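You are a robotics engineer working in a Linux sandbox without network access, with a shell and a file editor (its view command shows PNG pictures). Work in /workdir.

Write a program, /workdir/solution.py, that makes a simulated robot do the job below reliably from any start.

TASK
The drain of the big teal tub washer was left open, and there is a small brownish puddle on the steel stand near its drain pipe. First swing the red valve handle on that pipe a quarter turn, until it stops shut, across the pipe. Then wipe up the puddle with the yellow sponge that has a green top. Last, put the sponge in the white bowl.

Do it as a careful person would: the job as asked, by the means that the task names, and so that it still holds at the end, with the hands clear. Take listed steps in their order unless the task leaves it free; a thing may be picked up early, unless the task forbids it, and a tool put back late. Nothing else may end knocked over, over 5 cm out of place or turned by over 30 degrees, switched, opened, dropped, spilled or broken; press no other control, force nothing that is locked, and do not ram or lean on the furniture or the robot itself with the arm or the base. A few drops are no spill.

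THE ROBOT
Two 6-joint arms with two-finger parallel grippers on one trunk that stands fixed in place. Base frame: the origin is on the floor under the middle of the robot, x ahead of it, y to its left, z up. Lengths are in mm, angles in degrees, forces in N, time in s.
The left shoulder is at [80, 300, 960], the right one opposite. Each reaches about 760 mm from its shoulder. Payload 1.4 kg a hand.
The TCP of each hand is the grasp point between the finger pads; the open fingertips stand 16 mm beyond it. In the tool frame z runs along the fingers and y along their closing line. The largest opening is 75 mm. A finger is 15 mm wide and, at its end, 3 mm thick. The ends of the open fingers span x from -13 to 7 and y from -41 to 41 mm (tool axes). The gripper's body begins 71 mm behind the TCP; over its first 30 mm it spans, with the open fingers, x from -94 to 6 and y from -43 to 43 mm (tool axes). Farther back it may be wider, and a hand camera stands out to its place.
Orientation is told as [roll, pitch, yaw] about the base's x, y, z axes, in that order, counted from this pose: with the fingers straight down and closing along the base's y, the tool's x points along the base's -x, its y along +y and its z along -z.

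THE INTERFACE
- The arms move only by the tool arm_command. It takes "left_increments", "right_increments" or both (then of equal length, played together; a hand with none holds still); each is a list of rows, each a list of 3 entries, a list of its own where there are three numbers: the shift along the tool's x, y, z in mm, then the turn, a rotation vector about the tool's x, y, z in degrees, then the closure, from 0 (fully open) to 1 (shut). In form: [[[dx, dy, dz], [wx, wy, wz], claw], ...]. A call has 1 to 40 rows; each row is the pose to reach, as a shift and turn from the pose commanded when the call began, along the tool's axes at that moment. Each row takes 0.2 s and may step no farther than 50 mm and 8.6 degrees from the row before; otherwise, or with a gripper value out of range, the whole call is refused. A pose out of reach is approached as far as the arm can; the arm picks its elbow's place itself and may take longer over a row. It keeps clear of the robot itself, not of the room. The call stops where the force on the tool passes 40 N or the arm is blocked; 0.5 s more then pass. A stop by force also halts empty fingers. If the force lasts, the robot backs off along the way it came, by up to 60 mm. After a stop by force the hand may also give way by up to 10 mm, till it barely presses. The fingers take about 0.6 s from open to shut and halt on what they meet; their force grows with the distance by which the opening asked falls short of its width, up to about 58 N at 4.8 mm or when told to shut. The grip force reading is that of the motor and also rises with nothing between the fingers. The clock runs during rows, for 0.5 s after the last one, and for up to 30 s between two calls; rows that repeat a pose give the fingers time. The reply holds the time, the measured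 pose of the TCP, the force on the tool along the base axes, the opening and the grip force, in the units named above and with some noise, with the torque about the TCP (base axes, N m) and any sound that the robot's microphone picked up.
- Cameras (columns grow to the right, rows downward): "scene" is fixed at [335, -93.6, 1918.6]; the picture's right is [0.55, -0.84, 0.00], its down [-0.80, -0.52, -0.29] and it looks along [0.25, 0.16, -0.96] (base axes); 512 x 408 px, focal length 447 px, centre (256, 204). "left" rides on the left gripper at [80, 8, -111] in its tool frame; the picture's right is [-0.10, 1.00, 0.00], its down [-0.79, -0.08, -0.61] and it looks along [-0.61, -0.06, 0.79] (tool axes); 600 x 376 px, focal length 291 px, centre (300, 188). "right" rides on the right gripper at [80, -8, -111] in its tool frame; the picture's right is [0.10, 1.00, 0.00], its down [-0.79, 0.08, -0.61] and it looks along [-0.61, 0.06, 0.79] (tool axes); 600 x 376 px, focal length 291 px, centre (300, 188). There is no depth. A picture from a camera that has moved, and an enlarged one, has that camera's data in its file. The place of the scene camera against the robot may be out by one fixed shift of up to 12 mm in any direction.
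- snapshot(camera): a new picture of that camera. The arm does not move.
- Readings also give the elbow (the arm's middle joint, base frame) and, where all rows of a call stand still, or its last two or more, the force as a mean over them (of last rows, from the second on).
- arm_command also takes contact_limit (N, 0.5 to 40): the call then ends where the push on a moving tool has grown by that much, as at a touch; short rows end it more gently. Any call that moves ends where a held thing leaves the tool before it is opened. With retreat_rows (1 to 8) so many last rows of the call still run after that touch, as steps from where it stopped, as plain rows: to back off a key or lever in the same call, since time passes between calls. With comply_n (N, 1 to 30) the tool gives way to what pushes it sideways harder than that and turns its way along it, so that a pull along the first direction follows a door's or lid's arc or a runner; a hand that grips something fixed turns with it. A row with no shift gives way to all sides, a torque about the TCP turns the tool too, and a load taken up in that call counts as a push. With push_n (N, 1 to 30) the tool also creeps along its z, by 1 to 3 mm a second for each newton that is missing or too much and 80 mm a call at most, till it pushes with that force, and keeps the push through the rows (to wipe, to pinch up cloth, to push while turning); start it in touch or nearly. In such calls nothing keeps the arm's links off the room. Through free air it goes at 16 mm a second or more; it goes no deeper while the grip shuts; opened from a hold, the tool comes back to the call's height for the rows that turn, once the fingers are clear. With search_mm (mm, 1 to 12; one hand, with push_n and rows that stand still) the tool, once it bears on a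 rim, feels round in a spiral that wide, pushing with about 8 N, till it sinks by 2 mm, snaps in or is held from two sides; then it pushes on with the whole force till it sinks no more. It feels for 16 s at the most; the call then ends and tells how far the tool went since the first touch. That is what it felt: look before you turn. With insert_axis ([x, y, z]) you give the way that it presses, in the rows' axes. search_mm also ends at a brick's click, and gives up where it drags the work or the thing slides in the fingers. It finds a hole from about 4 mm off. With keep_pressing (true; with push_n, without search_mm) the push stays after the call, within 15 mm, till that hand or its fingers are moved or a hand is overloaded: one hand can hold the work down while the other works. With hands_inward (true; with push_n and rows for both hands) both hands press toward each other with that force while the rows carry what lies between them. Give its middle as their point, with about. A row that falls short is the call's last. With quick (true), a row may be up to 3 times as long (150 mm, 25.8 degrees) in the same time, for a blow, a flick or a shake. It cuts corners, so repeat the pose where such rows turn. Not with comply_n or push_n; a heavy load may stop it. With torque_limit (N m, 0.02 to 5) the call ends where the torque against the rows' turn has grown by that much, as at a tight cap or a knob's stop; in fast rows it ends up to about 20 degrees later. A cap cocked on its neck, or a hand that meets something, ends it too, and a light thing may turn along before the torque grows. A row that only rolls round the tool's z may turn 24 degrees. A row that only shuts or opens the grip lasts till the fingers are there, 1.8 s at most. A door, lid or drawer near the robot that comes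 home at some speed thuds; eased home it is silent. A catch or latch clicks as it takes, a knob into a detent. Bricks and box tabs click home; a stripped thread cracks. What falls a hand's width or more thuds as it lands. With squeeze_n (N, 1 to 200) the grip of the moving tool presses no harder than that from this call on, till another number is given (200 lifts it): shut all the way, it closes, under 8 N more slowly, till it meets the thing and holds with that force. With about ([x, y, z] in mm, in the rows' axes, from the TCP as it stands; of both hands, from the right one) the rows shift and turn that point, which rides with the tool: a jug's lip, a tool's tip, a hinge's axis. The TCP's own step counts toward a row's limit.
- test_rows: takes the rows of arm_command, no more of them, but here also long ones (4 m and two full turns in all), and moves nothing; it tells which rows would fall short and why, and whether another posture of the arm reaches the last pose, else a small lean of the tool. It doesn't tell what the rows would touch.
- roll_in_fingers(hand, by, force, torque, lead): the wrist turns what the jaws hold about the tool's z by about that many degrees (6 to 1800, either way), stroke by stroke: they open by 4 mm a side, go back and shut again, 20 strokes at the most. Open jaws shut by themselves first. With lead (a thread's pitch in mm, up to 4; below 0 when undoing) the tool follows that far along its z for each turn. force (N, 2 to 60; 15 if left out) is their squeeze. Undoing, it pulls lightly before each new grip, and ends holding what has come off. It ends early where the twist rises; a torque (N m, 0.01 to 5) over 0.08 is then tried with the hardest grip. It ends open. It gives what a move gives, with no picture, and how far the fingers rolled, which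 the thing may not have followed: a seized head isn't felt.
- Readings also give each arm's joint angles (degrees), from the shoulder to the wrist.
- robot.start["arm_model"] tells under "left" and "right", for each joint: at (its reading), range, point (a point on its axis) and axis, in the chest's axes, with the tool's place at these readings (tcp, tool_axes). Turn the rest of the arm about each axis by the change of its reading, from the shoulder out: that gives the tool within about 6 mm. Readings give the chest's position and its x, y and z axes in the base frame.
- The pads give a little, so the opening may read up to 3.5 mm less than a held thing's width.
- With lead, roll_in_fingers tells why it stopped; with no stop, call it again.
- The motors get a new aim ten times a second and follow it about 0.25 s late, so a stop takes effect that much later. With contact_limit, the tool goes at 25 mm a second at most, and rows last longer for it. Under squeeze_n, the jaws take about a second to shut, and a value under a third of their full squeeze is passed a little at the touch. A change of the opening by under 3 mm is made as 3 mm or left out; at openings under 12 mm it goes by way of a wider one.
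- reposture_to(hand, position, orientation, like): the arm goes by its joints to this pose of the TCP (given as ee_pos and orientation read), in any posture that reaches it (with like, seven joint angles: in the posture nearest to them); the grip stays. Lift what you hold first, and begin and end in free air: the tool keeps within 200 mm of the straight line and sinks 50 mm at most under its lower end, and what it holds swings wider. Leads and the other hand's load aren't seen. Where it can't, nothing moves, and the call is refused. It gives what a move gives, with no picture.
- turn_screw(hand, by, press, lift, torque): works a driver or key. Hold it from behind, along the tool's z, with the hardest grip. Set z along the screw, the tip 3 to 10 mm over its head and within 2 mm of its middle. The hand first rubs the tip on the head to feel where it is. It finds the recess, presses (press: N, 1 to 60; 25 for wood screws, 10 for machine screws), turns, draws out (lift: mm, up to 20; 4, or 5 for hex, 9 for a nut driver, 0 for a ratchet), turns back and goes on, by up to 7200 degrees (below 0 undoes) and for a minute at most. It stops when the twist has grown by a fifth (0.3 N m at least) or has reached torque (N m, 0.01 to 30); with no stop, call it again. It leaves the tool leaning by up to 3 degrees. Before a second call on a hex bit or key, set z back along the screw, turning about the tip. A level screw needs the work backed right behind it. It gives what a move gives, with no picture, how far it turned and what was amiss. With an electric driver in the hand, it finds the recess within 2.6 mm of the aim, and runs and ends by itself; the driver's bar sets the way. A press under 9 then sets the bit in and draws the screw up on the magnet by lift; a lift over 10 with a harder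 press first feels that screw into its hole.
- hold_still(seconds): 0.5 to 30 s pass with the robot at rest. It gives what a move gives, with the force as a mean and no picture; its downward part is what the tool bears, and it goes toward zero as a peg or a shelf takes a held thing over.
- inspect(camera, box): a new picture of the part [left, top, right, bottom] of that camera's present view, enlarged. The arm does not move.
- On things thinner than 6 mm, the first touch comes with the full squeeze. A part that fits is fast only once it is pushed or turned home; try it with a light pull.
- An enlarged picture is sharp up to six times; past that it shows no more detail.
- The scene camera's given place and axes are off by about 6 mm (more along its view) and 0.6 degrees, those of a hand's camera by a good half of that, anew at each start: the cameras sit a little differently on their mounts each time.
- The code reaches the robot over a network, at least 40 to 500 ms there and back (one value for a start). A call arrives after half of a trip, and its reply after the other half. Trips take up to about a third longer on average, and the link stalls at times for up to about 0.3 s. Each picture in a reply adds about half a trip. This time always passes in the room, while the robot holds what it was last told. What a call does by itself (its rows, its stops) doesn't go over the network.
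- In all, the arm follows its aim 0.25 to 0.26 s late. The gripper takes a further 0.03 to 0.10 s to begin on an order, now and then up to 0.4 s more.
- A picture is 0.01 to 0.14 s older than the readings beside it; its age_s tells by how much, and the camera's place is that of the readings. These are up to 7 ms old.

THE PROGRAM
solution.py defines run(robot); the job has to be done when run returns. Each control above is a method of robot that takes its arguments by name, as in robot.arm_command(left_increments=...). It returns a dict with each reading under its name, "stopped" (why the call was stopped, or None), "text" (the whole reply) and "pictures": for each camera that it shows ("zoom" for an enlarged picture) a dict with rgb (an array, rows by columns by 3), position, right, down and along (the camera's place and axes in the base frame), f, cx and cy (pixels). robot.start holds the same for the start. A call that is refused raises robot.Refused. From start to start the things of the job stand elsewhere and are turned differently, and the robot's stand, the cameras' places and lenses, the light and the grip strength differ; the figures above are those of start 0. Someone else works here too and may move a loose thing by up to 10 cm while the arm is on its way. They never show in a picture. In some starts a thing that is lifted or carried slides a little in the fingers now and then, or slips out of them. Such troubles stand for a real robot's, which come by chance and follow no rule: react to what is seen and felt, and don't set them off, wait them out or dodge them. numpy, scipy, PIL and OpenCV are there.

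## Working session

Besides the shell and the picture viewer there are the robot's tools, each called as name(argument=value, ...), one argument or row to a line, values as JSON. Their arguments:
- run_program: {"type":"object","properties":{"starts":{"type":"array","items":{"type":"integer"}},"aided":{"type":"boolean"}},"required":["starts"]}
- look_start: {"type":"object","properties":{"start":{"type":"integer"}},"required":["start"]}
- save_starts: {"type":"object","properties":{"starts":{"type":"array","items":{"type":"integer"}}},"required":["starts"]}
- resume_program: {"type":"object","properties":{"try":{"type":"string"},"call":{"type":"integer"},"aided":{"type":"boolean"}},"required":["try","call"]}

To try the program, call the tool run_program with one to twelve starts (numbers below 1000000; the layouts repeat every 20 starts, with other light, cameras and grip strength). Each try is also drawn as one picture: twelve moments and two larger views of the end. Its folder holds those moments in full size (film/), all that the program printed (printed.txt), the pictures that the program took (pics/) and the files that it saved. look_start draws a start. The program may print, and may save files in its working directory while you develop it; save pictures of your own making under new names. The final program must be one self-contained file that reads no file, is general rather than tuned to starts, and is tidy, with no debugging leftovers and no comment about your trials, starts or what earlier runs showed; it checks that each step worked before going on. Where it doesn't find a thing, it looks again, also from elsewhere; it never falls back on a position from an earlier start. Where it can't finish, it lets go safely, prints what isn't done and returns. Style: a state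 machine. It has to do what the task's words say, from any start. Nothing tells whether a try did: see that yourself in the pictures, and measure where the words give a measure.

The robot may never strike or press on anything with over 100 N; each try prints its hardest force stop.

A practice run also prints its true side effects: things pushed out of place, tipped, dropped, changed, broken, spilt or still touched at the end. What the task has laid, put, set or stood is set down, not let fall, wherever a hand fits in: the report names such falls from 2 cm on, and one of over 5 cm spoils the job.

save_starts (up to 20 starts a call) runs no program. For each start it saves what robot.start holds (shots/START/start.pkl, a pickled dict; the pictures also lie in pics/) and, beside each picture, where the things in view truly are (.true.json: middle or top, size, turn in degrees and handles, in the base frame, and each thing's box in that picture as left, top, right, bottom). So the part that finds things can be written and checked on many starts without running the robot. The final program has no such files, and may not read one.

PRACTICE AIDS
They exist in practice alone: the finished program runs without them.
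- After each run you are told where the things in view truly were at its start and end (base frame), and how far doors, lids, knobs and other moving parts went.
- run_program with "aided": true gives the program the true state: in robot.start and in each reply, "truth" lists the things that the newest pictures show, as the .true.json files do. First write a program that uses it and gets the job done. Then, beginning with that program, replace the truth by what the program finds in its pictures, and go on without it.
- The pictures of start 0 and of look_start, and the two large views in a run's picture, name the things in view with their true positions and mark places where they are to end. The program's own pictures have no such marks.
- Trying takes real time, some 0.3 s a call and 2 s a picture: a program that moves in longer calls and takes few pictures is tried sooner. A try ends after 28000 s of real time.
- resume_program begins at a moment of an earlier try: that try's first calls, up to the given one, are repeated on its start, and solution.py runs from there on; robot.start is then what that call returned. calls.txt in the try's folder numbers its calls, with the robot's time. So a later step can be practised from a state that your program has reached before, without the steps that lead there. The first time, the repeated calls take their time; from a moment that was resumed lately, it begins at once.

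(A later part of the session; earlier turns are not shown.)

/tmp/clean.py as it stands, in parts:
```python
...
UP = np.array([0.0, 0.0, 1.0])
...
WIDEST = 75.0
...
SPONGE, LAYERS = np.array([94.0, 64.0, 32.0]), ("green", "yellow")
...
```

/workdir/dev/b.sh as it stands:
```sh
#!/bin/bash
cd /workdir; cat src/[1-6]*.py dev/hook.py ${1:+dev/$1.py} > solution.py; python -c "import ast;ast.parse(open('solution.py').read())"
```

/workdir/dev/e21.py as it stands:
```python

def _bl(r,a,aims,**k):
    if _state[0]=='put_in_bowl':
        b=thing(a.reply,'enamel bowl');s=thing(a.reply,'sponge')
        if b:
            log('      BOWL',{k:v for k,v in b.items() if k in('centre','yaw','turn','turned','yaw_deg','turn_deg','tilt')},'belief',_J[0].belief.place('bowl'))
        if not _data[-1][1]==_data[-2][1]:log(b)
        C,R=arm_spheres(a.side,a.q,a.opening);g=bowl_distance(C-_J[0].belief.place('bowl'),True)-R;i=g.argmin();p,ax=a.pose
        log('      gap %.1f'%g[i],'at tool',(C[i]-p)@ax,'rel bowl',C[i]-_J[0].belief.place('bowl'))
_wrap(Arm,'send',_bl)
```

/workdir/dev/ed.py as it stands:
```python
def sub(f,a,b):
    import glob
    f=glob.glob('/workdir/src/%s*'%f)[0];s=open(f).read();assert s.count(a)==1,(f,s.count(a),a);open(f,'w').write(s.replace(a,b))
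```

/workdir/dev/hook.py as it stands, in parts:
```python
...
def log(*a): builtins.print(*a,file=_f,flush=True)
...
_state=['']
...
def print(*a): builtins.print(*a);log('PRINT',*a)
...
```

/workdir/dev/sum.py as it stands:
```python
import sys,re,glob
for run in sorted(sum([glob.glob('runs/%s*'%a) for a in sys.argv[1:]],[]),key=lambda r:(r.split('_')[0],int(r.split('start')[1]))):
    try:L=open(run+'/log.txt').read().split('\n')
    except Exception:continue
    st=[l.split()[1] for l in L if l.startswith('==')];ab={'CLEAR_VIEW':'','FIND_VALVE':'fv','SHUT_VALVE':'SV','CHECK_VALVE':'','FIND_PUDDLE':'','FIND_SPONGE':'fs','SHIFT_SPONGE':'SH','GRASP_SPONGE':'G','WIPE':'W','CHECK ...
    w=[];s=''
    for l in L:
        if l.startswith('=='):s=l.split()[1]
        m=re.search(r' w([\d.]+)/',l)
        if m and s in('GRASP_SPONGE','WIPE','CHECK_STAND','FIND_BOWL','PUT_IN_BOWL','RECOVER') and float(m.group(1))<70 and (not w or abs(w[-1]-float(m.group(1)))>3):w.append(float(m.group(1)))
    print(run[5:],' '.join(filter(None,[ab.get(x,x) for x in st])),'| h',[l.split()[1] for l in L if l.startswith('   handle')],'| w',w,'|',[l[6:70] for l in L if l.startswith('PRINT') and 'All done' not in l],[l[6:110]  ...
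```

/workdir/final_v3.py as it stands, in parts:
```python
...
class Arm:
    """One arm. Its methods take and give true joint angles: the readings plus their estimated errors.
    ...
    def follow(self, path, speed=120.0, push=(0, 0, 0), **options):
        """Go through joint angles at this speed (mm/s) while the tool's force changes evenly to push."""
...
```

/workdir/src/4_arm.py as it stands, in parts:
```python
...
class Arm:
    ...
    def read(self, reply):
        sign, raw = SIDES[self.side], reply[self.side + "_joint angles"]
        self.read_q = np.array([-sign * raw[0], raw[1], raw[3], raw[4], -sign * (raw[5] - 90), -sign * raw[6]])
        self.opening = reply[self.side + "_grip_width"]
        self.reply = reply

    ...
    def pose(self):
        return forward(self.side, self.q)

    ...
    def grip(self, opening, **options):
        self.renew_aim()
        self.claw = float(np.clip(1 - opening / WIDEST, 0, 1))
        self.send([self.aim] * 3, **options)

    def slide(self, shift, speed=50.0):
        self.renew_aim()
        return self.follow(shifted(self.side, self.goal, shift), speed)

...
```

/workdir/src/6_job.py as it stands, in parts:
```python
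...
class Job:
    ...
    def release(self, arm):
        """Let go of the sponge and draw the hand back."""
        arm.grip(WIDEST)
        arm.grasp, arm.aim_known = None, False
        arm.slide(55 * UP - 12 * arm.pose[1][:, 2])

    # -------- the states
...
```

```bash
cd /workdir && cp final_v3.py solution.py && for d in runs/040_*; do echo "#### $d"; sed -n '/== PUT_IN_BOWL/,/== CHECK_BOWL/p' $d/log.txt | grep -vE 'pic |load ' | cut -c1-260; done
```

```text
#### runs/040_start7303
== PUT_IN_BOWL t 143.7
   plan_release 1.9s 
   l t149 [754.  207.3 984.5] h-7 t65 miss [1.  0.  0.1] F [-9.  2. -1.] w33.5/9 sp [789. 203. 980.] -4 top 1003.0
      BOWL {'centre': [810.0, 204.0, 890.0], 'yaw': -89.0, 'tilt': 0} belief [799.6 203.  864. ]
{'name': 'enamel bowl', 'centre': [810.0, 204.0, 890.0], 'size': [144.0, 140.0, 56.0], 'yaw': -89.0, 'tilt': 0, 'foot_top_z': [862.0, 918.0]}
      gap 58.1 at tool [  7.  -19.3  16. ] rel bowl [-36.7 -16.2 107.3]
   bowl 30 [804.  204.6 920. ] asked [799.6 203.  920. ] (0.81, array([214.8, 212.1, 205.9], dtype=float32), np.float32(90.16857), np.float64(0.88))
   bowl 31 [800.  202.6 920. ] asked [799.6 203.  920. ] (0.58, array([182.4, 179.6, 177.6], dtype=float32), np.float32(185.00603), np.float64(0.63))
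   l t154 [767.4 207.6 916. ] h-8 t64 miss [ 0.5  0.4 -5.6] F [11. -2.  3.] w33.5/9 sp [803. 203. 911.] -5 top 933.0
      BOWL {'centre': [810.0, 204.0, 890.0], 'yaw': -89.0, 'tilt': 0} belief [799.6 203.  864. ]
      gap 1.0 at tool [  7.   34.1 -23.2] rel bowl [-51.3  41.7  56. ]
   l t155 [770.4 207.3 919.3] h-8 t65 miss [ 3.4  0.  -2.3] F [ 1. -1.  0.] w74.8/0 sp [806. 203. 895.] -6 top 911.0
      BOWL {'centre': [806.0, 203.0, 890.0], 'yaw': -85.0, 'tilt': 0} belief [799.6 203.  864. ]
      gap -0.9 at tool [  7.  -50.1 -16.1] rel bowl [-53.3 -43.   55.6]
   l t158 [760.4 208.6 980.1] h-8 t65 miss [ 0.8 -0.2  0.8] F [-4.  0. -3.] w74.8/0 sp [806. 203. 895.] -6 top 911.0
      BOWL {'centre': [806.0, 203.0, 890.0], 'yaw': -85.0, 'tilt': 0} belief [799.6 203.  864. ]
      gap 50.6 at tool [ 7.  39.9 16. ] rel bowl [-22.3  43.6 103.2]
== CHECK_BOWL t 158.3
#### runs/040_start9101
== PUT_IN_BOWL t 171.2
   plan_release 1.9s 
   r t183 [ 772.6 -260.9  980.5] h3 t67 miss [0.3 1.8 0.3] F [-8. -0. -1.] w34.3/9 sp [ 794. -259.  972.] 5 top 998.0
      BOWL {'centre': [797.0, -261.0, 890.0], 'yaw': 105.0, 'tilt': 0} belief [ 792.8 -261.7  863.5]
{'name': 'enamel bowl', 'centre': [797.0, -261.0, 890.0], 'size': [144.0, 140.0, 56.0], 'yaw': 105.0, 'tilt': 0, 'foot_top_z': [862.0, 918.0]}
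      gap 63.2 at tool [  7.   29.9 -16.1] rel bowl [-39.5  29.5 116.7]
   bowl 29 [ 806.4 -259.3  919.5] asked [ 792.8 -261.7  919.5] (0.6, array([166.1, 161.4, 157.5], dtype=float32), np.float32(69.685234), np.float64(0.79))
   bowl 30 [ 793.6 -261.3  919.5] asked [ 792.8 -261.7  919.5] (0.67, array([164.9, 163. , 162.5], dtype=float32), np.float32(179.58456), np.float64(0.21))
   r t189 [ 772.3 -260.3  917.9] h4 t63 miss [-0.   2.5  0.5] F [6. 1. 1.] w34.3/9 sp [ 793. -259.  908.] 5 top 931.0
      BOWL {'centre': [797.0, -261.0, 890.0], 'yaw': 105.0, 'tilt': 0} belief [ 792.8 -261.7  863.5]
      gap 6.1 at tool [  7.   39.1 -30.4] rel bowl [-53.2  38.6  61.9]
   r t190 [ 773.4 -260.2  914.2] h4 t63 miss [ 1.1  2.5 -3.2] F [-7.  0.  0.] w74.9/0 sp [ 791. -257.  895.] 1 top 913.0
      BOWL {'centre': [793.0, -260.0, 890.0], 'yaw': 99.0, 'tilt': 0} belief [ 792.8 -261.7  863.5]
      gap -0.8 at tool [  7.  -54.8 -23.2] rel bowl [-39.8 -54.7  55.1]
   r t194 [ 762.7 -262.1  976.9] h3 t65 miss [-0.1 -1.2  2.2] F [14.  2.  0.] w74.9/0 sp [ 791. -257.  895.] 1 top 913.0
      BOWL {'centre': [793.0, -260.0, 890.0], 'yaw': 99.0, 'tilt': 0} belief [ 792.8 -261.7  863.5]
      gap 49.3 at tool [ 7.  39.9 16. ] rel bowl [-21.1  40.1 100.1]
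== CHECK_BOWL t 193.7
#### runs/040_start9404
== PUT_IN_BOWL t 164.4
   plan_release 2.0s 
   l t172 [769.7 355.  971.9] h5 t66 miss [ -1.    0.9 -10.9] F [-13.  -1.  -2.] w31.6/10 sp [779. 360. 964.] 3 top 986.0
      BOWL {'centre': [790.0, 362.0, 890.0], 'yaw': 169.0, 'tilt': 0} belief [803.5 356.6 862.3]
{'name': 'enamel bowl', 'centre': [790.0, 362.0, 890.0], 'size': [144.0, 140.0, 56.0], 'yaw': 169.0, 'tilt': 0, 'foot_top_z': [862.0, 918.0]}
      gap 52.9 at tool [ 7.  24.8 -8.5] rel bowl [-46.4  22.2 106.5]
   bowl 39 [825.9 357.  918.3] asked [803.5 356.6 918.3] (0.6, array([260.6, 253.3, 249.7], dtype=float32), np.float32(112.62916), np.float64(1.0))
   bowl 40 [803.1 355.8 918.3] asked [803.5 356.6 918.3] (0.86, array([174.8, 172.3, 167.9], dtype=float32), np.float32(154.95383), np.float64(0.32))
   l t176 [770.9 351.5 915.5] h4 t64 miss [ 0.2 -2.6 -4.5] F [-17.  -0.   0.] w31.6/9 sp [784. 359. 908.] 1 top 929.0
      BOWL {'centre': [790.0, 362.0, 890.0], 'yaw': 169.0, 'tilt': 0} belief [803.5 356.6 862.3]
      gap 1.0 at tool [  7.  -33.2 -23.2] rel bowl [-54.3 -39.8  57. ]
   l t178 [772.6 352.5 918.8] h4 t65 miss [ 1.9 -1.6 -1.2] F [-4. -0.  0.] w75.1/0 sp [784. 362. 894.] 3 top 911.0
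      BOWL {'centre': [784.0, 361.0, 890.0], 'yaw': 177.0, 'tilt': 0} belief [803.5 356.6 862.3]
      gap 0.6 at tool [  7.   50.3 -16.1] rel bowl [-51.8  44.9  57. ]
   l t181 [762.6 352.3 985.6] h4 t65 miss [0.8 0.6 6.6] F [11.  1. -1.] w75.1/0 sp [784. 362. 894.] 3 top 911.0
      BOWL {'centre': [784.0, 361.0, 890.0], 'yaw': 177.0, 'tilt': 0} belief [803.5 356.6 862.3]
      gap 56.5 at tool [  7.  -40.1  16. ] rel bowl [-26.6 -43.4 110.1]
== CHECK_BOWL t 180.7
#### runs/040_start9505
== PUT_IN_BOWL t 174.3
   plan_release 1.5s 
   l t179 [630.  190.3 971.8] h-11 t36 miss [-0.4 -1.4 -1.5] F [-10.   2.  -4.] w37.6/10 sp [638. 184. 970.] -12 top 997.0
      BOWL {'centre': [635.0, 188.0, 890.0], 'yaw': 104.0, 'tilt': 0} belief [636.3 190.5 858.2]
{'name': 'enamel bowl', 'centre': [635.0, 188.0, 890.0], 'size': [144.0, 140.0, 56.0], 'yaw': 104.0, 'tilt': 0, 'foot_top_z': [862.0, 918.0]}
      gap 60.2 at tool [  7.  -21.3  16. ] rel bowl [ -6.6 -21.9  96.6]
   bowl 39 [633.1 193.3 914.2] asked [636.3 190.5 914.2] (0.84, array([194.3, 192.6, 186.9], dtype=float32), np.float32(120.37826), np.float64(0.43))
   bowl 40 [635.9 190.9 914.2] asked [636.3 190.5 914.2] (0.76, array([183.7, 179.1, 171.1], dtype=float32), np.float32(174.06883), np.float64(0.54))
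   l t184 [631.1 189.4 904.3] h-11 t36 miss [ 0.7 -2.3  4.7] F [ 8. -1.  2.] w37.6/9 sp [638. 183. 902.] -12 top 928.0
      BOWL {'centre': [635.0, 188.0, 890.0], 'yaw': 104.0, 'tilt': 0} belief [636.3 190.5 858.2]
      gap 18.9 at tool [  7.  -40.8 -30.4] rel bowl [-36.2 -36.7  66.4]
   l t186 [630.6 189.3 903.7] h-11 t36 miss [ 0.3 -2.4  4.1] F [ 5. -1.  0.] w74.7/0 sp [634. 185. 894.] -14 top 911.0
      BOWL {'centre': [635.0, 188.0, 890.0], 'yaw': 104.0, 'tilt': 0} belief [636.3 190.5 858.2]
      gap 6.6 at tool [  7.  -54.7 -23.2] rel bowl [-35.3 -51.2  60.1]
   l t189 [624.7 190.8 976. ] h-11 t37 miss [1.1 0.1 7.7] F [ 4. -1.  0.] w74.7/0 sp [634. 185. 894.] -14 top 911.0
      BOWL {'centre': [635.0, 188.0, 890.0], 'yaw': 104.0, 'tilt': 0} belief [636.3 190.5 858.2]
      gap 51.3 at tool [  7.  -39.9  16. ] rel bowl [-15.2 -39.6 100.8]
== CHECK_BOWL t 188.6
```

```bash
cd /workdir && python - <<'E'
exec(open('dev/ed.py').read())
sub(6,'''        """Let go of the sponge and draw the hand back."""
        arm.grip(WIDEST)
        arm.grasp, arm.aim_known = None, False
        arm.slide(55 * UP - 12 * arm.pose[1][:, 2])
''','''        """Let go of the sponge and draw the hand back; the fingers open fully once they are off the bowl's rim."""
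        arm.grip(SPONGE[1] + 3)
        arm.grasp, arm.aim_known = None, False
        arm.slide(10 * UP)
        arm.grip(WIDEST)
        arm.slide(45 * UP - 12 * arm.pose[1][:, 2])
''')
E
awk 'length>120' src/*.py | grep -v DEV; dev/b.sh e21
```

```text
(no output)
```

run_program(
  starts=[9404,9101,7303,9505,3504,5615],
  aided=true,
)

```text
start 9404: the program ran to its end; ended at 184 s after 128 calls; force stops 0; side effects: none; picture: runs/041_start9404/film.png
truly, at the start (base frame, mm): washer drain valve middle [723.0, -80.0, 919.0], turned to 90.0 degrees (shut 0.0, open 90.0); sponge middle [584.0, 156.0, 878.0]; enamel bowl middle [790.0, 362.0, 890.0], turned 169.0 degrees; steel beaker middle [640.0, 600.0, 912.0], turned -180.0 degrees; blue flannel middle [683.0, -572.0, 865.0], its own corners [[583.0, -468.0, 865.0], [577.0, -665.0, 865.0], [776.0, -672.0, 865.0], [781.0, -475.0, 865.0]], 100% lying open
truly, at the end (base frame, mm): washer drain valve middle [710.0, -93.0, 919.0], turned to -0.0 degrees (shut 0.0, open 90.0); sponge middle [785.0, 363.0, 895.0]; enamel bowl middle [785.0, 364.0, 890.0], turned 161.0 degrees; steel beaker middle [640.0, 600.0, 912.0], turned -180.0 degrees; blue flannel middle [683.0, -572.0, 865.0], its own corners [[583.0, -468.0, 865.0], [577.0, -665.0, 865.0], [776.0, -672.0, 865.0], [781.0, -475.0, 865.0]], 100% lying open
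truly, parts that move: washer drain valve turns from 0 (shut) to 90 (open) degrees: 90 at the start, -0 to 90 on the way, -0 at the end; washer lid turns from 0 (shut) to 92 (open) degrees: -0 at the start, -0 to -0 on the way, -0 at the end; washer crank turns from 0 (shut) to 360 (open) degrees: 0 at the start, 0 to 0 on the way, 0 at the end; steriliser door turns from 0 (shut) to 105 (open) degrees: 0 at the start, 0 to 0 on the way, 0 at the end; steriliser key slides from 0 (shut) to 3 (open) mm: -0 at the start, -0 to -0 on the way, -0 at the end; backflush valve turns from 0 (shut) to 90 (open) degrees: -0 at the start, -0 to -0 on the way, -0 at the end; filter pump slides from 0 (shut) to 60 (open) mm: -0 at the start, -0 to -0 on the way, -0 at the end
All done.

start 9101: the program ran to its end; ended at 202 s after 102 calls; force stops 0; side effects: none; picture: runs/041_start9101/film.png
truly, at the start (base frame, mm): washer drain valve middle [455.0, -568.0, 919.0], turned to 90.0 degrees (shut 0.0, open 90.0); sponge middle [583.0, -314.0, 878.0]; enamel bowl middle [797.0, -261.0, 890.0], turned 105.0 degrees; washer lid middle [514.0, -797.0, 1139.0], turned to -0.0 degrees (shut 0.0, open 92.0)
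truly, at the end (base frame, mm): washer drain valve middle [436.0, -568.0, 919.0], turned to 0.0 degrees (shut 0.0, open 90.0); sponge middle [794.0, -258.0, 894.0]; enamel bowl middle [796.0, -261.0, 890.0], turned 104.0 degrees; washer lid middle [514.0, -797.0, 1139.0], turned to -0.0 degrees (shut 0.0, open 92.0)
truly, parts that move: washer drain valve turns from 0 (shut) to 90 (open) degrees: 90 at the start, -0 to 90 on the way, 0 at the end; washer lid turns from 0 (shut) to 92 (open) degrees: -0 at the start, -0 to -0 on the way, -0 at the end; steriliser door turns from 0 (shut) to 105 (open) degrees: 0 at the start, 0 to 0 on the way, 0 at the end; steriliser key slides from 0 (shut) to 3 (open) mm: -0 at the start, -0 to -0 on the way, -0 at the end; backflush valve turns from 0 (shut) to 90 (open) degrees: -0 at the start, -0 to -0 on the way, -0 at the end; filter pump slides from 0 (shut) to 60 (open) mm: -0 at the start, -0 to -0 on the way, -0 at the end
All done.

start 7303: the program ran to its end; ended at 215 s after 142 calls; force stops 0; side effects: none; picture: runs/041_start7303/film.png
truly, at the start (base frame, mm): washer drain valve middle [723.0, -180.0, 919.0], turned to 90.0 degrees (shut 0.0, open 90.0); sponge middle [628.0, 84.0, 878.0]; enamel bowl middle [810.0, 204.0, 890.0], turned -89.0 degrees; steel beaker middle [640.0, 500.0, 912.0], turned -180.0 degrees; steel beaker middle [640.0, 630.0, 912.0], turned -90.0 degrees
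truly, at the end (base frame, mm): washer drain valve middle [710.0, -193.0, 919.0], turned to -0.0 degrees (shut 0.0, open 90.0); sponge middle [800.0, 203.0, 894.0]; enamel bowl middle [804.0, 203.0, 890.0], turned -80.0 degrees; steel beaker middle [640.0, 500.0, 912.0], turned -180.0 degrees; steel beaker middle [640.0, 630.0, 912.0], turned -90.0 degrees
truly, parts that move: washer drain valve turns from 0 (shut) to 90 (open) degrees: 90 at the start, -0 to 90 on the way, -0 at the end; washer lid turns from 0 (shut) to 92 (open) degrees: -0 at the start, -0 to -0 on the way, -0 at the end; washer crank turns from 0 (shut) to 360 (open) degrees: 0 at the start, 0 to 0 on the way, 0 at the end; steriliser door turns from 0 (shut) to 105 (open) degrees: 0 at the start, 0 to 0 on the way, 0 at the end; steriliser key slides from 0 (shut) to 3 (open) mm: -0 at the start, -0 to -0 on the way, -0 at the end; backflush valve turns from 0 (shut) to 90 (open) degrees: -0 at the start, -0 to -0 on the way, -0 at the end; filter pump slides from 0 (shut) to 60 (open) mm: -0 at the start, -0 to -0 on the way, -0 at the end
All done.

start 9505: the program ran to its end; ended at 197 s after 127 calls; force stops 0; side effects: sponge was let fall 3 cm into its place; picture: runs/041_start9505/film.png
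truly, at the start (base frame, mm): washer drain valve middle [723.0, -130.0, 919.0], turned to 90.0 degrees (shut 0.0, open 90.0); sponge middle [788.0, 101.0, 878.0]; enamel bowl middle [635.0, 188.0, 890.0], turned 104.0 degrees; steel beaker middle [640.0, 550.0, 912.0], turned -180.0 degrees; blue flannel middle [683.0, -622.0, 865.0], its own corners [[583.0, -518.0, 865.0], [577.0, -715.0, 865.0], [776.0, -722.0, 865.0], [781.0, -525.0, 865.0]], 100% lying open
truly, at the end (base frame, mm): washer drain valve middle [710.0, -143.0, 919.0], turned to -0.0 degrees (shut 0.0, open 90.0); sponge middle [626.0, 199.0, 906.0]; enamel bowl middle [635.0, 188.0, 890.0], turned 104.0 degrees; steel beaker middle [640.0, 550.0, 912.0], turned -180.0 degrees
truly, parts that move: washer drain valve turns from 0 (shut) to 90 (open) degrees: 90 at the start, -0 to 90 on the way, -0 at the end; washer lid turns from 0 (shut) to 92 (open) degrees: -0 at the start, -0 to -0 on the way, -0 at the end; washer crank turns from 0 (shut) to 360 (open) degrees: 0 at the start, 0 to 0 on the way, 0 at the end; steriliser door turns from 0 (shut) to 105 (open) degrees: 0 at the start, 0 to 0 on the way, 0 at the end; steriliser key slides from 0 (shut) to 3 (open) mm: -0 at the start, -0 to -0 on the way, -0 at the end; backflush valve turns from 0 (shut) to 90 (open) degrees: -0 at the start, -0 to -0 on the way, -0 at the end
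All done.

start 3504: the program ran to its end; ended at 192 s after 130 calls; force stops 0; side effects: none; picture: runs/041_start3504/film.png
truly, at the start (base frame, mm): washer drain valve middle [723.0, -80.0, 919.0], turned to 90.0 degrees (shut 0.0, open 90.0); sponge middle [584.0, 156.0, 878.0]; enamel bowl middle [790.0, 362.0, 890.0], turned 169.0 degrees; steel beaker middle [640.0, 600.0, 912.0], turned -180.0 degrees; blue flannel middle [683.0, -572.0, 865.0], its own corners [[583.0, -468.0, 865.0], [577.0, -665.0, 865.0], [776.0, -672.0, 865.0], [781.0, -475.0, 865.0]], 100% lying open
truly, at the end (base frame, mm): washer drain valve middle [710.0, -93.0, 919.0], turned to -0.0 degrees (shut 0.0, open 90.0); sponge middle [781.0, 361.0, 894.0]; enamel bowl middle [784.0, 362.0, 890.0], turned 160.0 degrees; steel beaker middle [640.0, 600.0, 912.0], turned -180.0 degrees; blue flannel middle [683.0, -572.0, 865.0], its own corners [[583.0, -468.0, 865.0], [577.0, -665.0, 865.0], [776.0, -672.0, 865.0], [781.0, -475.0, 865.0]], 100% lying open
truly, parts that move: washer drain valve turns from 0 (shut) to 90 (open) degrees: 90 at the start, -0 to 90 on the way, -0 at the end; washer lid turns from 0 (shut) to 92 (open) degrees: -0 at the start, -0 to -0 on the way, -0 at the end; washer crank turns from 0 (shut) to 360 (open) degrees: 0 at the start, 0 to 0 on the way, 0 at the end; steriliser door turns from 0 (shut) to 105 (open) degrees: 0 at the start, 0 to 0 on the way, 0 at the end; steriliser key slides from 0 (shut) to 3 (open) mm: -0 at the start, -0 to -0 on the way, -0 at the end; backflush valve turns from 0 (shut) to 90 (open) degrees: -0 at the start, -0 to -0 on the way, -0 at the end; filter pump slides from 0 (shut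) to 60 (open) mm: -0 at the start, -0 to -0 on the way, -0 at the end
All done.

start 5615: the program ran to its end; ended at 742 s after 456 calls; force stops 0; side effects: sponge on the floor; picture: runs/041_start5615/film.png
truly, at the start (base frame, mm): washer drain valve middle [673.0, -80.0, 919.0], turned to 90.0 degrees (shut 0.0, open 90.0); sponge middle [564.0, 238.0, 878.0]; enamel bowl middle [730.0, 355.0, 890.0], turned -145.0 degrees; steel beaker middle [590.0, 600.0, 912.0], turned -180.0 degrees; blue flannel middle [633.0, -572.0, 865.0], its own corners [[533.0, -468.0, 865.0], [527.0, -665.0, 865.0], [726.0, -672.0, 865.0], [731.0, -475.0, 865.0]], 100% lying open
truly, at the end (base frame, mm): washer drain valve middle [660.0, -93.0, 919.0], turned to -0.0 degrees (shut 0.0, open 90.0); enamel bowl middle [730.0, 355.0, 890.0], turned -145.0 degrees; steel beaker middle [590.0, 600.0, 912.0], turned -180.0 degrees; blue flannel middle [633.0, -572.0, 865.0], its own corners [[533.0, -468.0, 865.0], [527.0, -665.0, 865.0], [726.0, -672.0, 865.0], [731.0, -475.0, 865.0]], 100% lying open
truly, parts that move: washer drain valve turns from 0 (shut) to 90 (open) degrees: 90 at the start, -0 to 90 on the way, -0 at the end; steriliser door turns from 0 (shut) to 105 (open) degrees: 0 at the start, 0 to 0 on the way, 0 at the end; washer lid turns from 0 (shut) to 92 (open) degrees: -0 at the start, -0 to -0 on the way, -0 at the end; washer crank turns from 0 (shut) to 360 (open) degrees: 0 at the start, 0 to 0 on the way, 0 at the end; steriliser key slides from 0 (shut) to 3 (open) mm: -0 at the start, -0 to -0 on the way, -0 at the end; backflush valve turns from 0 (shut) to 90 (open) degrees: -0 at the start, -0 to -0 on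 the way, -0 at the end; filter pump slides from 0 (shut) to 60 (open) mm: -0 at the start, -0 to -0 on the way, -0 at the end
FIND_SPONGE: the sponge is nowhere to be seen
FIND_SPONGE: the sponge is nowhere to be seen
FIND_SPONGE: the sponge is nowhere to be seen
FIND_SPONGE: the sponge is nowhere to be seen
FIND_SPONGE: the sponge is nowhere to be seen
FIND_SPONGE: the sponge is nowhere to be seen
FIND_SPONGE: the sponge is nowhere to be seen
FIND_SPONGE: the sponge is nowhere to be seen
FIND_SPONGE: the sponge is nowhere to be seen
Not done: putting the sponge in the bowl
```

```bash
cd /workdir && cp final_v3.py solution.py && python dev/sum.py 041 | cut -c1-260; for s in 9505 5615 7303; do d=runs/041_start$s; echo "#### $d"; sed -n '/== PUT_IN_BOWL/,$p' $d/log.txt | grep -vE "pic |load |^\{|gap |BOWL \{" | head -32 | cut -c1-210; done
```

```text
041_start3504 fv SV fs SH fs G W P cb | h ['-89.9'] | w [32.0, 67.2] | [] []
041_start5615 fv SV fs G W P cb fs REC cb fs REC cb fs REC cb fs REC cb fs REC cb fs REC cb fs REC cb fs REC cb fs REC cb REC | h ['-91.2'] | w [36.7, 67.2] | ['FIND_SPONGE: the sponge is nowhere to be seen', 'FIND_SPONGE: the sponge is nowhere to be seen', 'F
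041_start7303 fv SV fs G W P cb fs G P cb | h ['-88.7'] | w [33.2, 66.7, 32.1, 66.7] | [] []
041_start9101 fv SV fs G W P cb | h ['-89.7'] | w [36.3, 43.3, 35.9, 66.7] | [] []
041_start9404 fv SV fs SH fs G W P cb | h ['-91.0'] | w [34.3, 66.4] | [] []
041_start9505 fv SV fs SH fs G W P cb | h ['-91.9'] | w [39.5, 67.1] | [] []
#### runs/041_start9505
== PUT_IN_BOWL t 175.4
   plan_release 1.4s 
   l t180 [630.  189.3 970.7] h-11 t36 miss [-0.3 -2.  -2.3] F [ 0. -1.  1.] w38.0/9 sp [638. 185. 969.] -12 top 996.0
   bowl 39 [631.4 193.  913.9] asked [636.2 190.2 913.9] (0.78, array([193. , 192.2, 186.5], dtype=float32), np.float32(120.376045), np.float64(0.42))
   bowl 40 [635.8 190.2 913.9] asked [636.2 190.2 913.9] (0.77, array([184.1, 177.7, 170.2], dtype=float32), np.float32(173.74837), np.float64(0.54))
   l t185 [630.6 188.9 902.3] h-11 t36 miss [ 0.3 -2.4  3. ] F [ 8. -2.  2.] w38.0/10 sp [638. 184. 901.] -12 top 927.0
   l t187 [630.  189.4 902.4] h-11 t36 miss [-0.3 -1.9  3.1] F [ 0.  0. -1.] w67.1/0 sp [633. 186. 894.] -13 top 912.0
   l t188 [630.5 189.3 917.2] h-11 t36 miss [ 0.5 -0.1  4.8] F [-7.  2. -2.] w67.1/0 sp [633. 188. 899.] -16 top 921.0
   l t190 [631.3 189.1 917.6] h-11 t37 miss [ 1.2 -0.2  5.2] F [ 3. -1.  1.] w75.0/0 sp [632. 193. 897.] -18 top 922.0
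   l t192 [623.8 191.3 975.9] h-11 t37 miss [0.8 0.6 8.8] F [-6.  1. -3.] w75.0/0 sp [626. 199. 906.] -37 top 943.0
== CHECK_BOWL t 191.7
   l t196 [ 309.5  417.7 1029.9] h25 t46 miss [-0.9  1.   4. ] F [2. 0. 3.] w75.0/0 sp [626. 199. 906.] -37 top 943.0
   bowl 42 [635.8 190.2 913.9] asked [637.  183.8 913.9] (0.6, array([153.3, 146.7, 137.7], dtype=float32), np.float32(180.49606), np.float64(1.0))
PRINT All done.
#### runs/041_start5615
== PUT_IN_BOWL t 141.1
   plan_release 1.2s 
   l t148 [731.5 367.5 954.2] h6 t55 miss [ -1.2   2.7 -11.9] F [11.  0.  1.] w34.2/10 sp [734. 350. 950.] 5 top 973.0
   bowl 30 [729.8 372.5 915.9] asked [733.4 364.9 915.9] (0.76, array([221.9, 213.6, 205.4], dtype=float32), np.float32(117.973366), np.float64(0.48))
   bowl 31 [730.6 361.3 915.9] asked [733.4 364.9 915.9] (0.74, array([156. , 152.9, 147.6], dtype=float32), np.float32(125.77712), np.float64(0.38))
   l t152 [732.  363.6 905.3] h5 t55 miss [-0.6 -1.2 -5.6] F [10.  1.  1.] w34.2/10 sp [735. 349. 901.] 5 top 924.0
   l t154 [731.8 363.5 905.7] h5 t55 miss [-0.9 -1.3 -5.2] F [ 2.  0. -2.] w67.2/0 sp [733. 350. 897.] 6 top 919.0
   l t156 [732.9 365.3 926. ] h6 t55 miss [ 1.1  1.8 10.2] F [ 2. -1.  0.] w67.2/0 sp [733. 352. 904.] 4 top 933.0
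   l t157 [732.9 365.1 926. ] h6 t55 miss [ 1.1  1.7 10.2] F [-4. -1.  0.] w75.0/0 sp [733. 356. 903.] 4 top 933.0
   l t159 [721.1 364.2 967.3] h6 t54 miss [-0.9  1.7 -0.3] F [-9. -0. -4.] w75.0/0 sp [721. 356. 942.] 4 top 973.0
== CHECK_BOWL t 159.2
   l t163 [ 310.6  415.4 1028.6] h25 t45 miss [ 0.2 -1.4  2.7] F [ 3. -1.  1.] w75.0/0 sp [305. 408. 996.] 24 top 1024.0
   bowl 33 [733.4 364.9 915.9] asked [731.8 367.3 915.9] (0.78, array([200.1, 196.8, 192.6], dtype=float32), np.float32(163.9269), np.float64(1.0))
== FIND_SPONGE t 162.9
   bowl 36 [733.  364.9 915.9] asked [731.8 367.3 915.9] (0.78, array([198.7, 196.3, 192.3], dtype=float32), np.float32(163.90958), np.float64(1.0))
   l t169 [ 295.8  163.3 1028. ] h-30 t45 miss [-3.4  1.4  2.1] F [-0.  0.  0.] w75.0/0 sp [301. 167. 988.] -28 top 1026.0
   r t173 [ 298.8 -161.3 1022.4] h30 t44 miss [-0.4  0.5 -3.5] F [-1. -2. -2.] w75.0/0 sp [301. 167. 988.] -28 top 1026.0
   l t179 [ 152.4  555.9 1026.6] h71 t45 miss [-2.  -3.7  0.7] F [ 1. -1. -2.] w75.0/0 sp [154. 544. 989.] 62 top 1026.0
   r t185 [ 151.8 -559.2 1023.3] h-71 t44 miss [-2.7  0.4 -2.6] F [ 0.  1. -1.] w75.0/0 sp [154. 544. 989.] 61 top 1026.0
   !! left None ['heard: thud']
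   l t188 [ 271.6  513.8 1062. ] h46 t20 miss [-0.4  1.8 -2.1] F [-2. -2. -3.] w75.0/0 sp [729. 396.  56.] -16 top 95.0
   l t192 [ 355.2  352.4 1063.3] h10 t20 miss [ 0.   0.3 -0.8] F [-2.  0. -3.] w75.0/0 sp [747. 392.  45.] -17 top 77.0
   l t196 [ 331.3  171.9 1064.1] h-25 t20 miss [-0.3 -1.4 -0. ] F [-2.  0. -2.] w75.0/0 sp [747. 392.  45.] -17 top 77.0
   l t201 [ 310.2  417.7 1029.5] h26 t46 miss [-0.2  1.   3.6] F [1. 1. 2.] w75.0/0 sp [747. 392.  45.] -17 top 77.0
   r t204 [ 272.7 -513.7 1064.7] h-45 t20 miss [ 0.7 -1.8  0.6] F [-2.  2. -2.] w75.0/0 sp [747. 392.  45.] -17 top 77.0
   obs 43 green False [0. 0.] [ 841.7 -531.8    0.5] top 859.9
   obs 43 green False [0. 0.] [ 841.7 -531.8    0.5] top 859.9
   obs 43 green False [0. 0.] [ 841.7 -531.8    0.5] top 859.9
   obs 43 green False [0. 0.] [ 841.7 -531.8    0.5] top 859.9
   sponge 43 [ 841.7 -531.8    0.5] 0.23488773747841105 180
   obs 43 green False [3.2 4.6] [ 833.8 -504.1  177.6] top 859.9
   obs 43 green False [3.8 8.5] [ 833.8 -504.1  177.6] top 859.9
#### runs/041_start7303
== PUT_IN_BOWL t 141.5
   plan_release 2.0s 
   l t147 [752.2 208.5 980.2] h-7 t64 miss [-0.9 -0.1 -3.7] F [ 0. -0.  1.] w30.8/10 sp [786. 204. 971.] -6 top 993.0
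   bowl 30 [805.  204.  919.5] asked [799.8 204.4 919.5] (0.81, array([186. , 183.3, 176.4], dtype=float32), np.float32(77.75414), np.float64(1.0))
   bowl 31 [799.4 204.  919.5] asked [799.8 204.4 919.5] (0.58, array([182.8, 179.7, 175.8], dtype=float32), np.float32(184.24844), np.float64(0.69))
   l t152 [766.3 208.4 918.7] h-8 t64 miss [-0.9 -0.1 -2.4] F [-1. -0.  1.] w30.8/10 sp [800. 203. 909.] -6 top 931.0
   l t153 [766.5 208.8 917.4] h-7 t64 miss [-0.6  0.2 -3.7] F [-7.  0.  0.] w66.7/0 sp [800. 204. 894.] -4 top 912.0
   l t155 [766.7 207.8 926.9] h-7 t64 miss [ 0.2 -1.  -0.5] F [-8.  0. -1.] w66.7/0 sp [801. 203. 896.] -4 top 916.0
   l t156 [766.4 207.5 926.6] h-8 t64 miss [-0.1 -1.2 -0.9] F [-7.  0. -1.] w74.5/0 sp [801. 200. 897.] -5 top 916.0
   l t158 [755.4 210.2 975.3] h-7 t64 miss [-0.4  0.  -2.3] F [-0.  0. -2.] w74.8/0 sp [786. 187. 926.] -16 top 964.0
== CHECK_BOWL t 158.1
   l t162 [ 310.   419.3 1031.2] h26 t46 miss [-0.3  2.5  5.3] F [ 2. -0.  1.] w74.8/0 sp [706. 352. 878.] -10 top 894.0
   bowl 33 [793.8 203.2 919.5] asked [791.4 204.8 919.5] (0.73, array([205. , 201.5, 198.3], dtype=float32), np.float32(202.84293), np.float64(1.0))
== FIND_SPONGE t 162.2
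   bowl 36 [793.8 203.2 919.5] asked [791.4 204.8 919.5] (0.72, array([205. , 201.5, 197.8], dtype=float32), np.float32(202.83145), np.float64(1.0))
   obs 38 green False [0. 0.] [696.3 349.7 170.2] top 863.5
   obs 38 green False [4.1 1. ] [696.3 349.7 170.2] top 863.5
   obs 38 green False [2.8 1.1] [696.3 349.7 170.2] top 863.5
   obs 38 green True [0.6 0.1] [696.6 351.6 170.3] top 863.4
   sponge 38 [696.3 349.7 170.2] 0.9613127390580747 180
   obs 38 green True [0.6 0.1] [696.6 351.6 170.3] top 863.4
   l t168 [ 568.2  388.8 1041.1] h-15 t40 miss [1.7 1.5 1.9] F [-6. -2. -3.] w74.8/0 sp [706. 352. 878.] -10 top 894.0
   obs 39 red False None [ 701.1 -178.1  271.5] top 863.4
   obs 39 green True [0.4 1.3] [698.7 352.7 170.2] top 863.7
   l t172 [620.2 323.4 974.3] h20 t40 miss [ 0.2 -1.1 -4. ] F [-3.  1. -1.] w74.8/0 sp [706. 352. 878.] -10 top 894.0
   obs 40 red False None [ 701.9 -177.2  271.4] top 863.7
   obs 40 green True [0.4 2.8] [699.9 353.3 170.1] top 863.3
   bowl 41 [796.5 204.7 919.3] asked [796.9 204.3 919.3] (0.71, array([197.1, 194.5, 191.9], dtype=float32), np.float32(197.0918), np.float64(1.0))
   plan_grasp 0.0s (array([ 28. ,   0. , -21.1]), array([ 8.6, 46.8, 75. ,  5.7, 14.9, 11.1]))
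== GRASP_SPONGE t 173.1
   plan_grasp 0.0s (array([ 28. ,   0. , -21.1]), array([ 8.6, 46.8, 75. ,  5.7, 14.9, 11.1]))
   l t176 [672.8 359.9 931.6] h-10 t54 miss [0.5 1.9 0.1] F [-0.  0.  1.] w74.8/0 sp [706. 352. 878.] -10 top 894.0
```

View /workdir/runs/041_start5615/film.png

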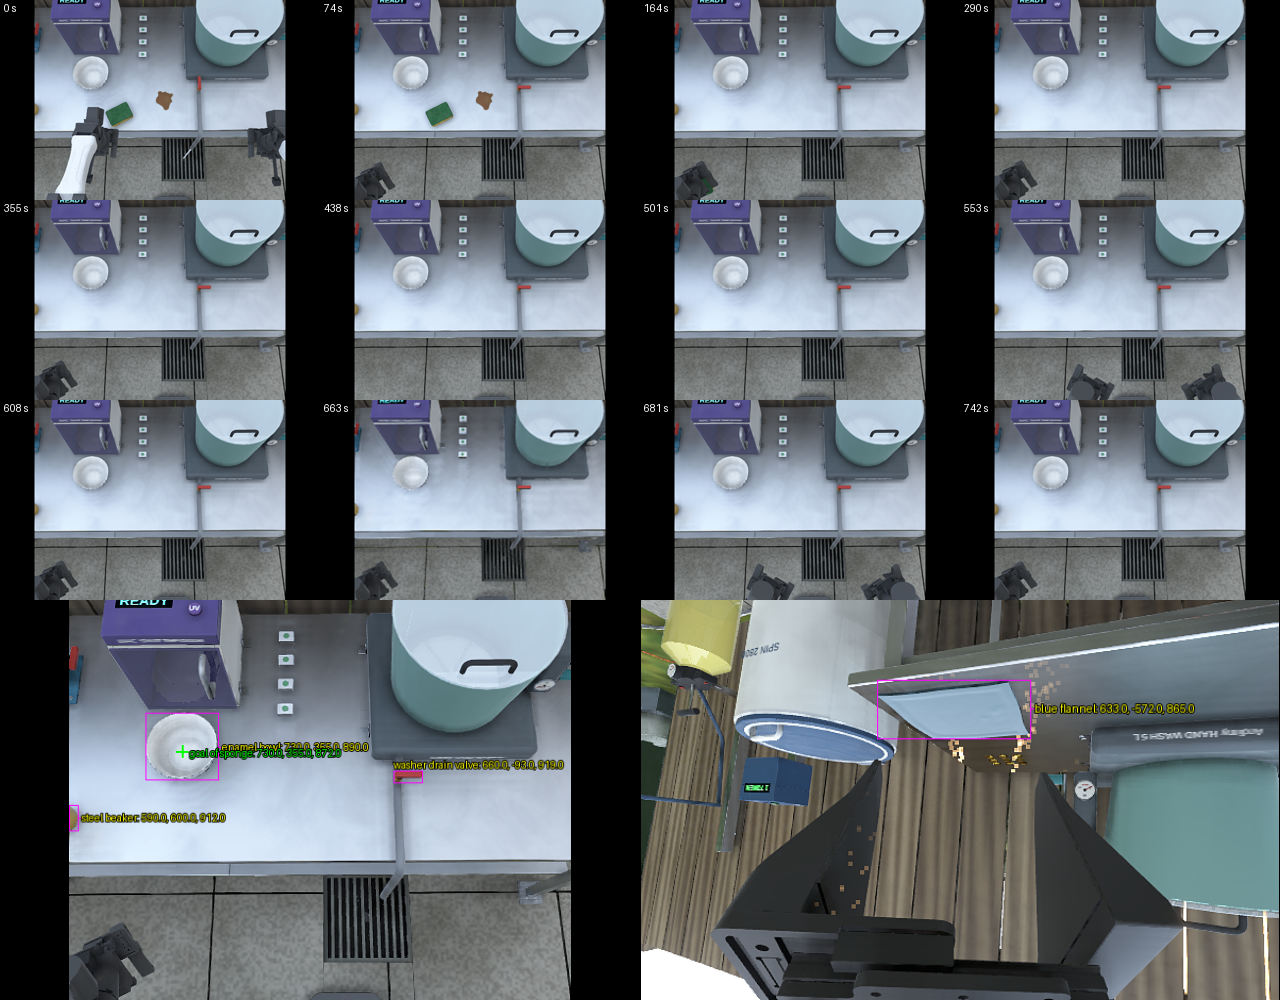

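```bash
cd /workdir && python - <<'E'
exec(open('dev/ed.py').read())
sub(6,'''        """Let go of the sponge and draw the hand back; the fingers open fully once they are off the bowl's rim."""
        arm.grip(SPONGE[1] + 3)
        arm.grasp, arm.aim_known = None, False
        arm.slide(10 * UP)
        arm.grip(WIDEST)
        arm.slide(45 * UP - 12 * arm.pose[1][:, 2])
''','''        """Let go of the sponge and draw the hand back; if the fingers still feel it there, set it down again."""
        low = arm.goal
        for attempt in range(3):
            if attempt:
                print("The sponge has come along with the open fingers.")
                arm.follow(low, 35)
            arm.grip(WIDEST)
            arm.grasp, arm.aim_known = None, False
            arm.slide(55 * UP - 12 * arm.pose[1][:, 2])
            arm.grip(0)
            if arm.opening < 4:
                break
        arm.grip(WIDEST)
''')
E
awk 'length>120' src/*.py | grep -v DEV; cat src/[1-6]*.py | grep -v '# DEV' | diff final_v3.py -
cp dev/e21.py dev/e22.py; cat >> dev/e22.py <<'E'

# provoke a jam at the first release: open only to 67 mm, rise 10 mm, then open fully
_gr=Arm.grip;_once=[True]
def gr(a,opening,**k):
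    if _state[0]=='put_in_bowl' and opening==WIDEST and a.grasp is not None and _once[0]:
        _once[0]=False;log('INJECT jam');_gr(a,67);a.aim_known=False;a.slide(10*UP)
    return _gr(a,opening,**k)
Arm.grip=gr
E
dev/b.sh e22
```

```text
1382c1382,1393
<         """Let go of the sponge and draw the hand back."""
---
>         """Let go of the sponge and draw the hand back; if the fingers still feel it there, set it down again."""
>         low = arm.goal
>         for attempt in range(3):
>             if attempt:
>                 print("The sponge has come along with the open fingers.")
>                 arm.follow(low, 35)
>             arm.grip(WIDEST)
>             arm.grasp, arm.aim_known = None, False
>             arm.slide(55 * UP - 12 * arm.pose[1][:, 2])
>             arm.grip(0)
>             if arm.opening < 4:
>                 break
1384,1385d1394
<         arm.grasp, arm.aim_known = None, False
<         arm.slide(55 * UP - 12 * arm.pose[1][:, 2])
```

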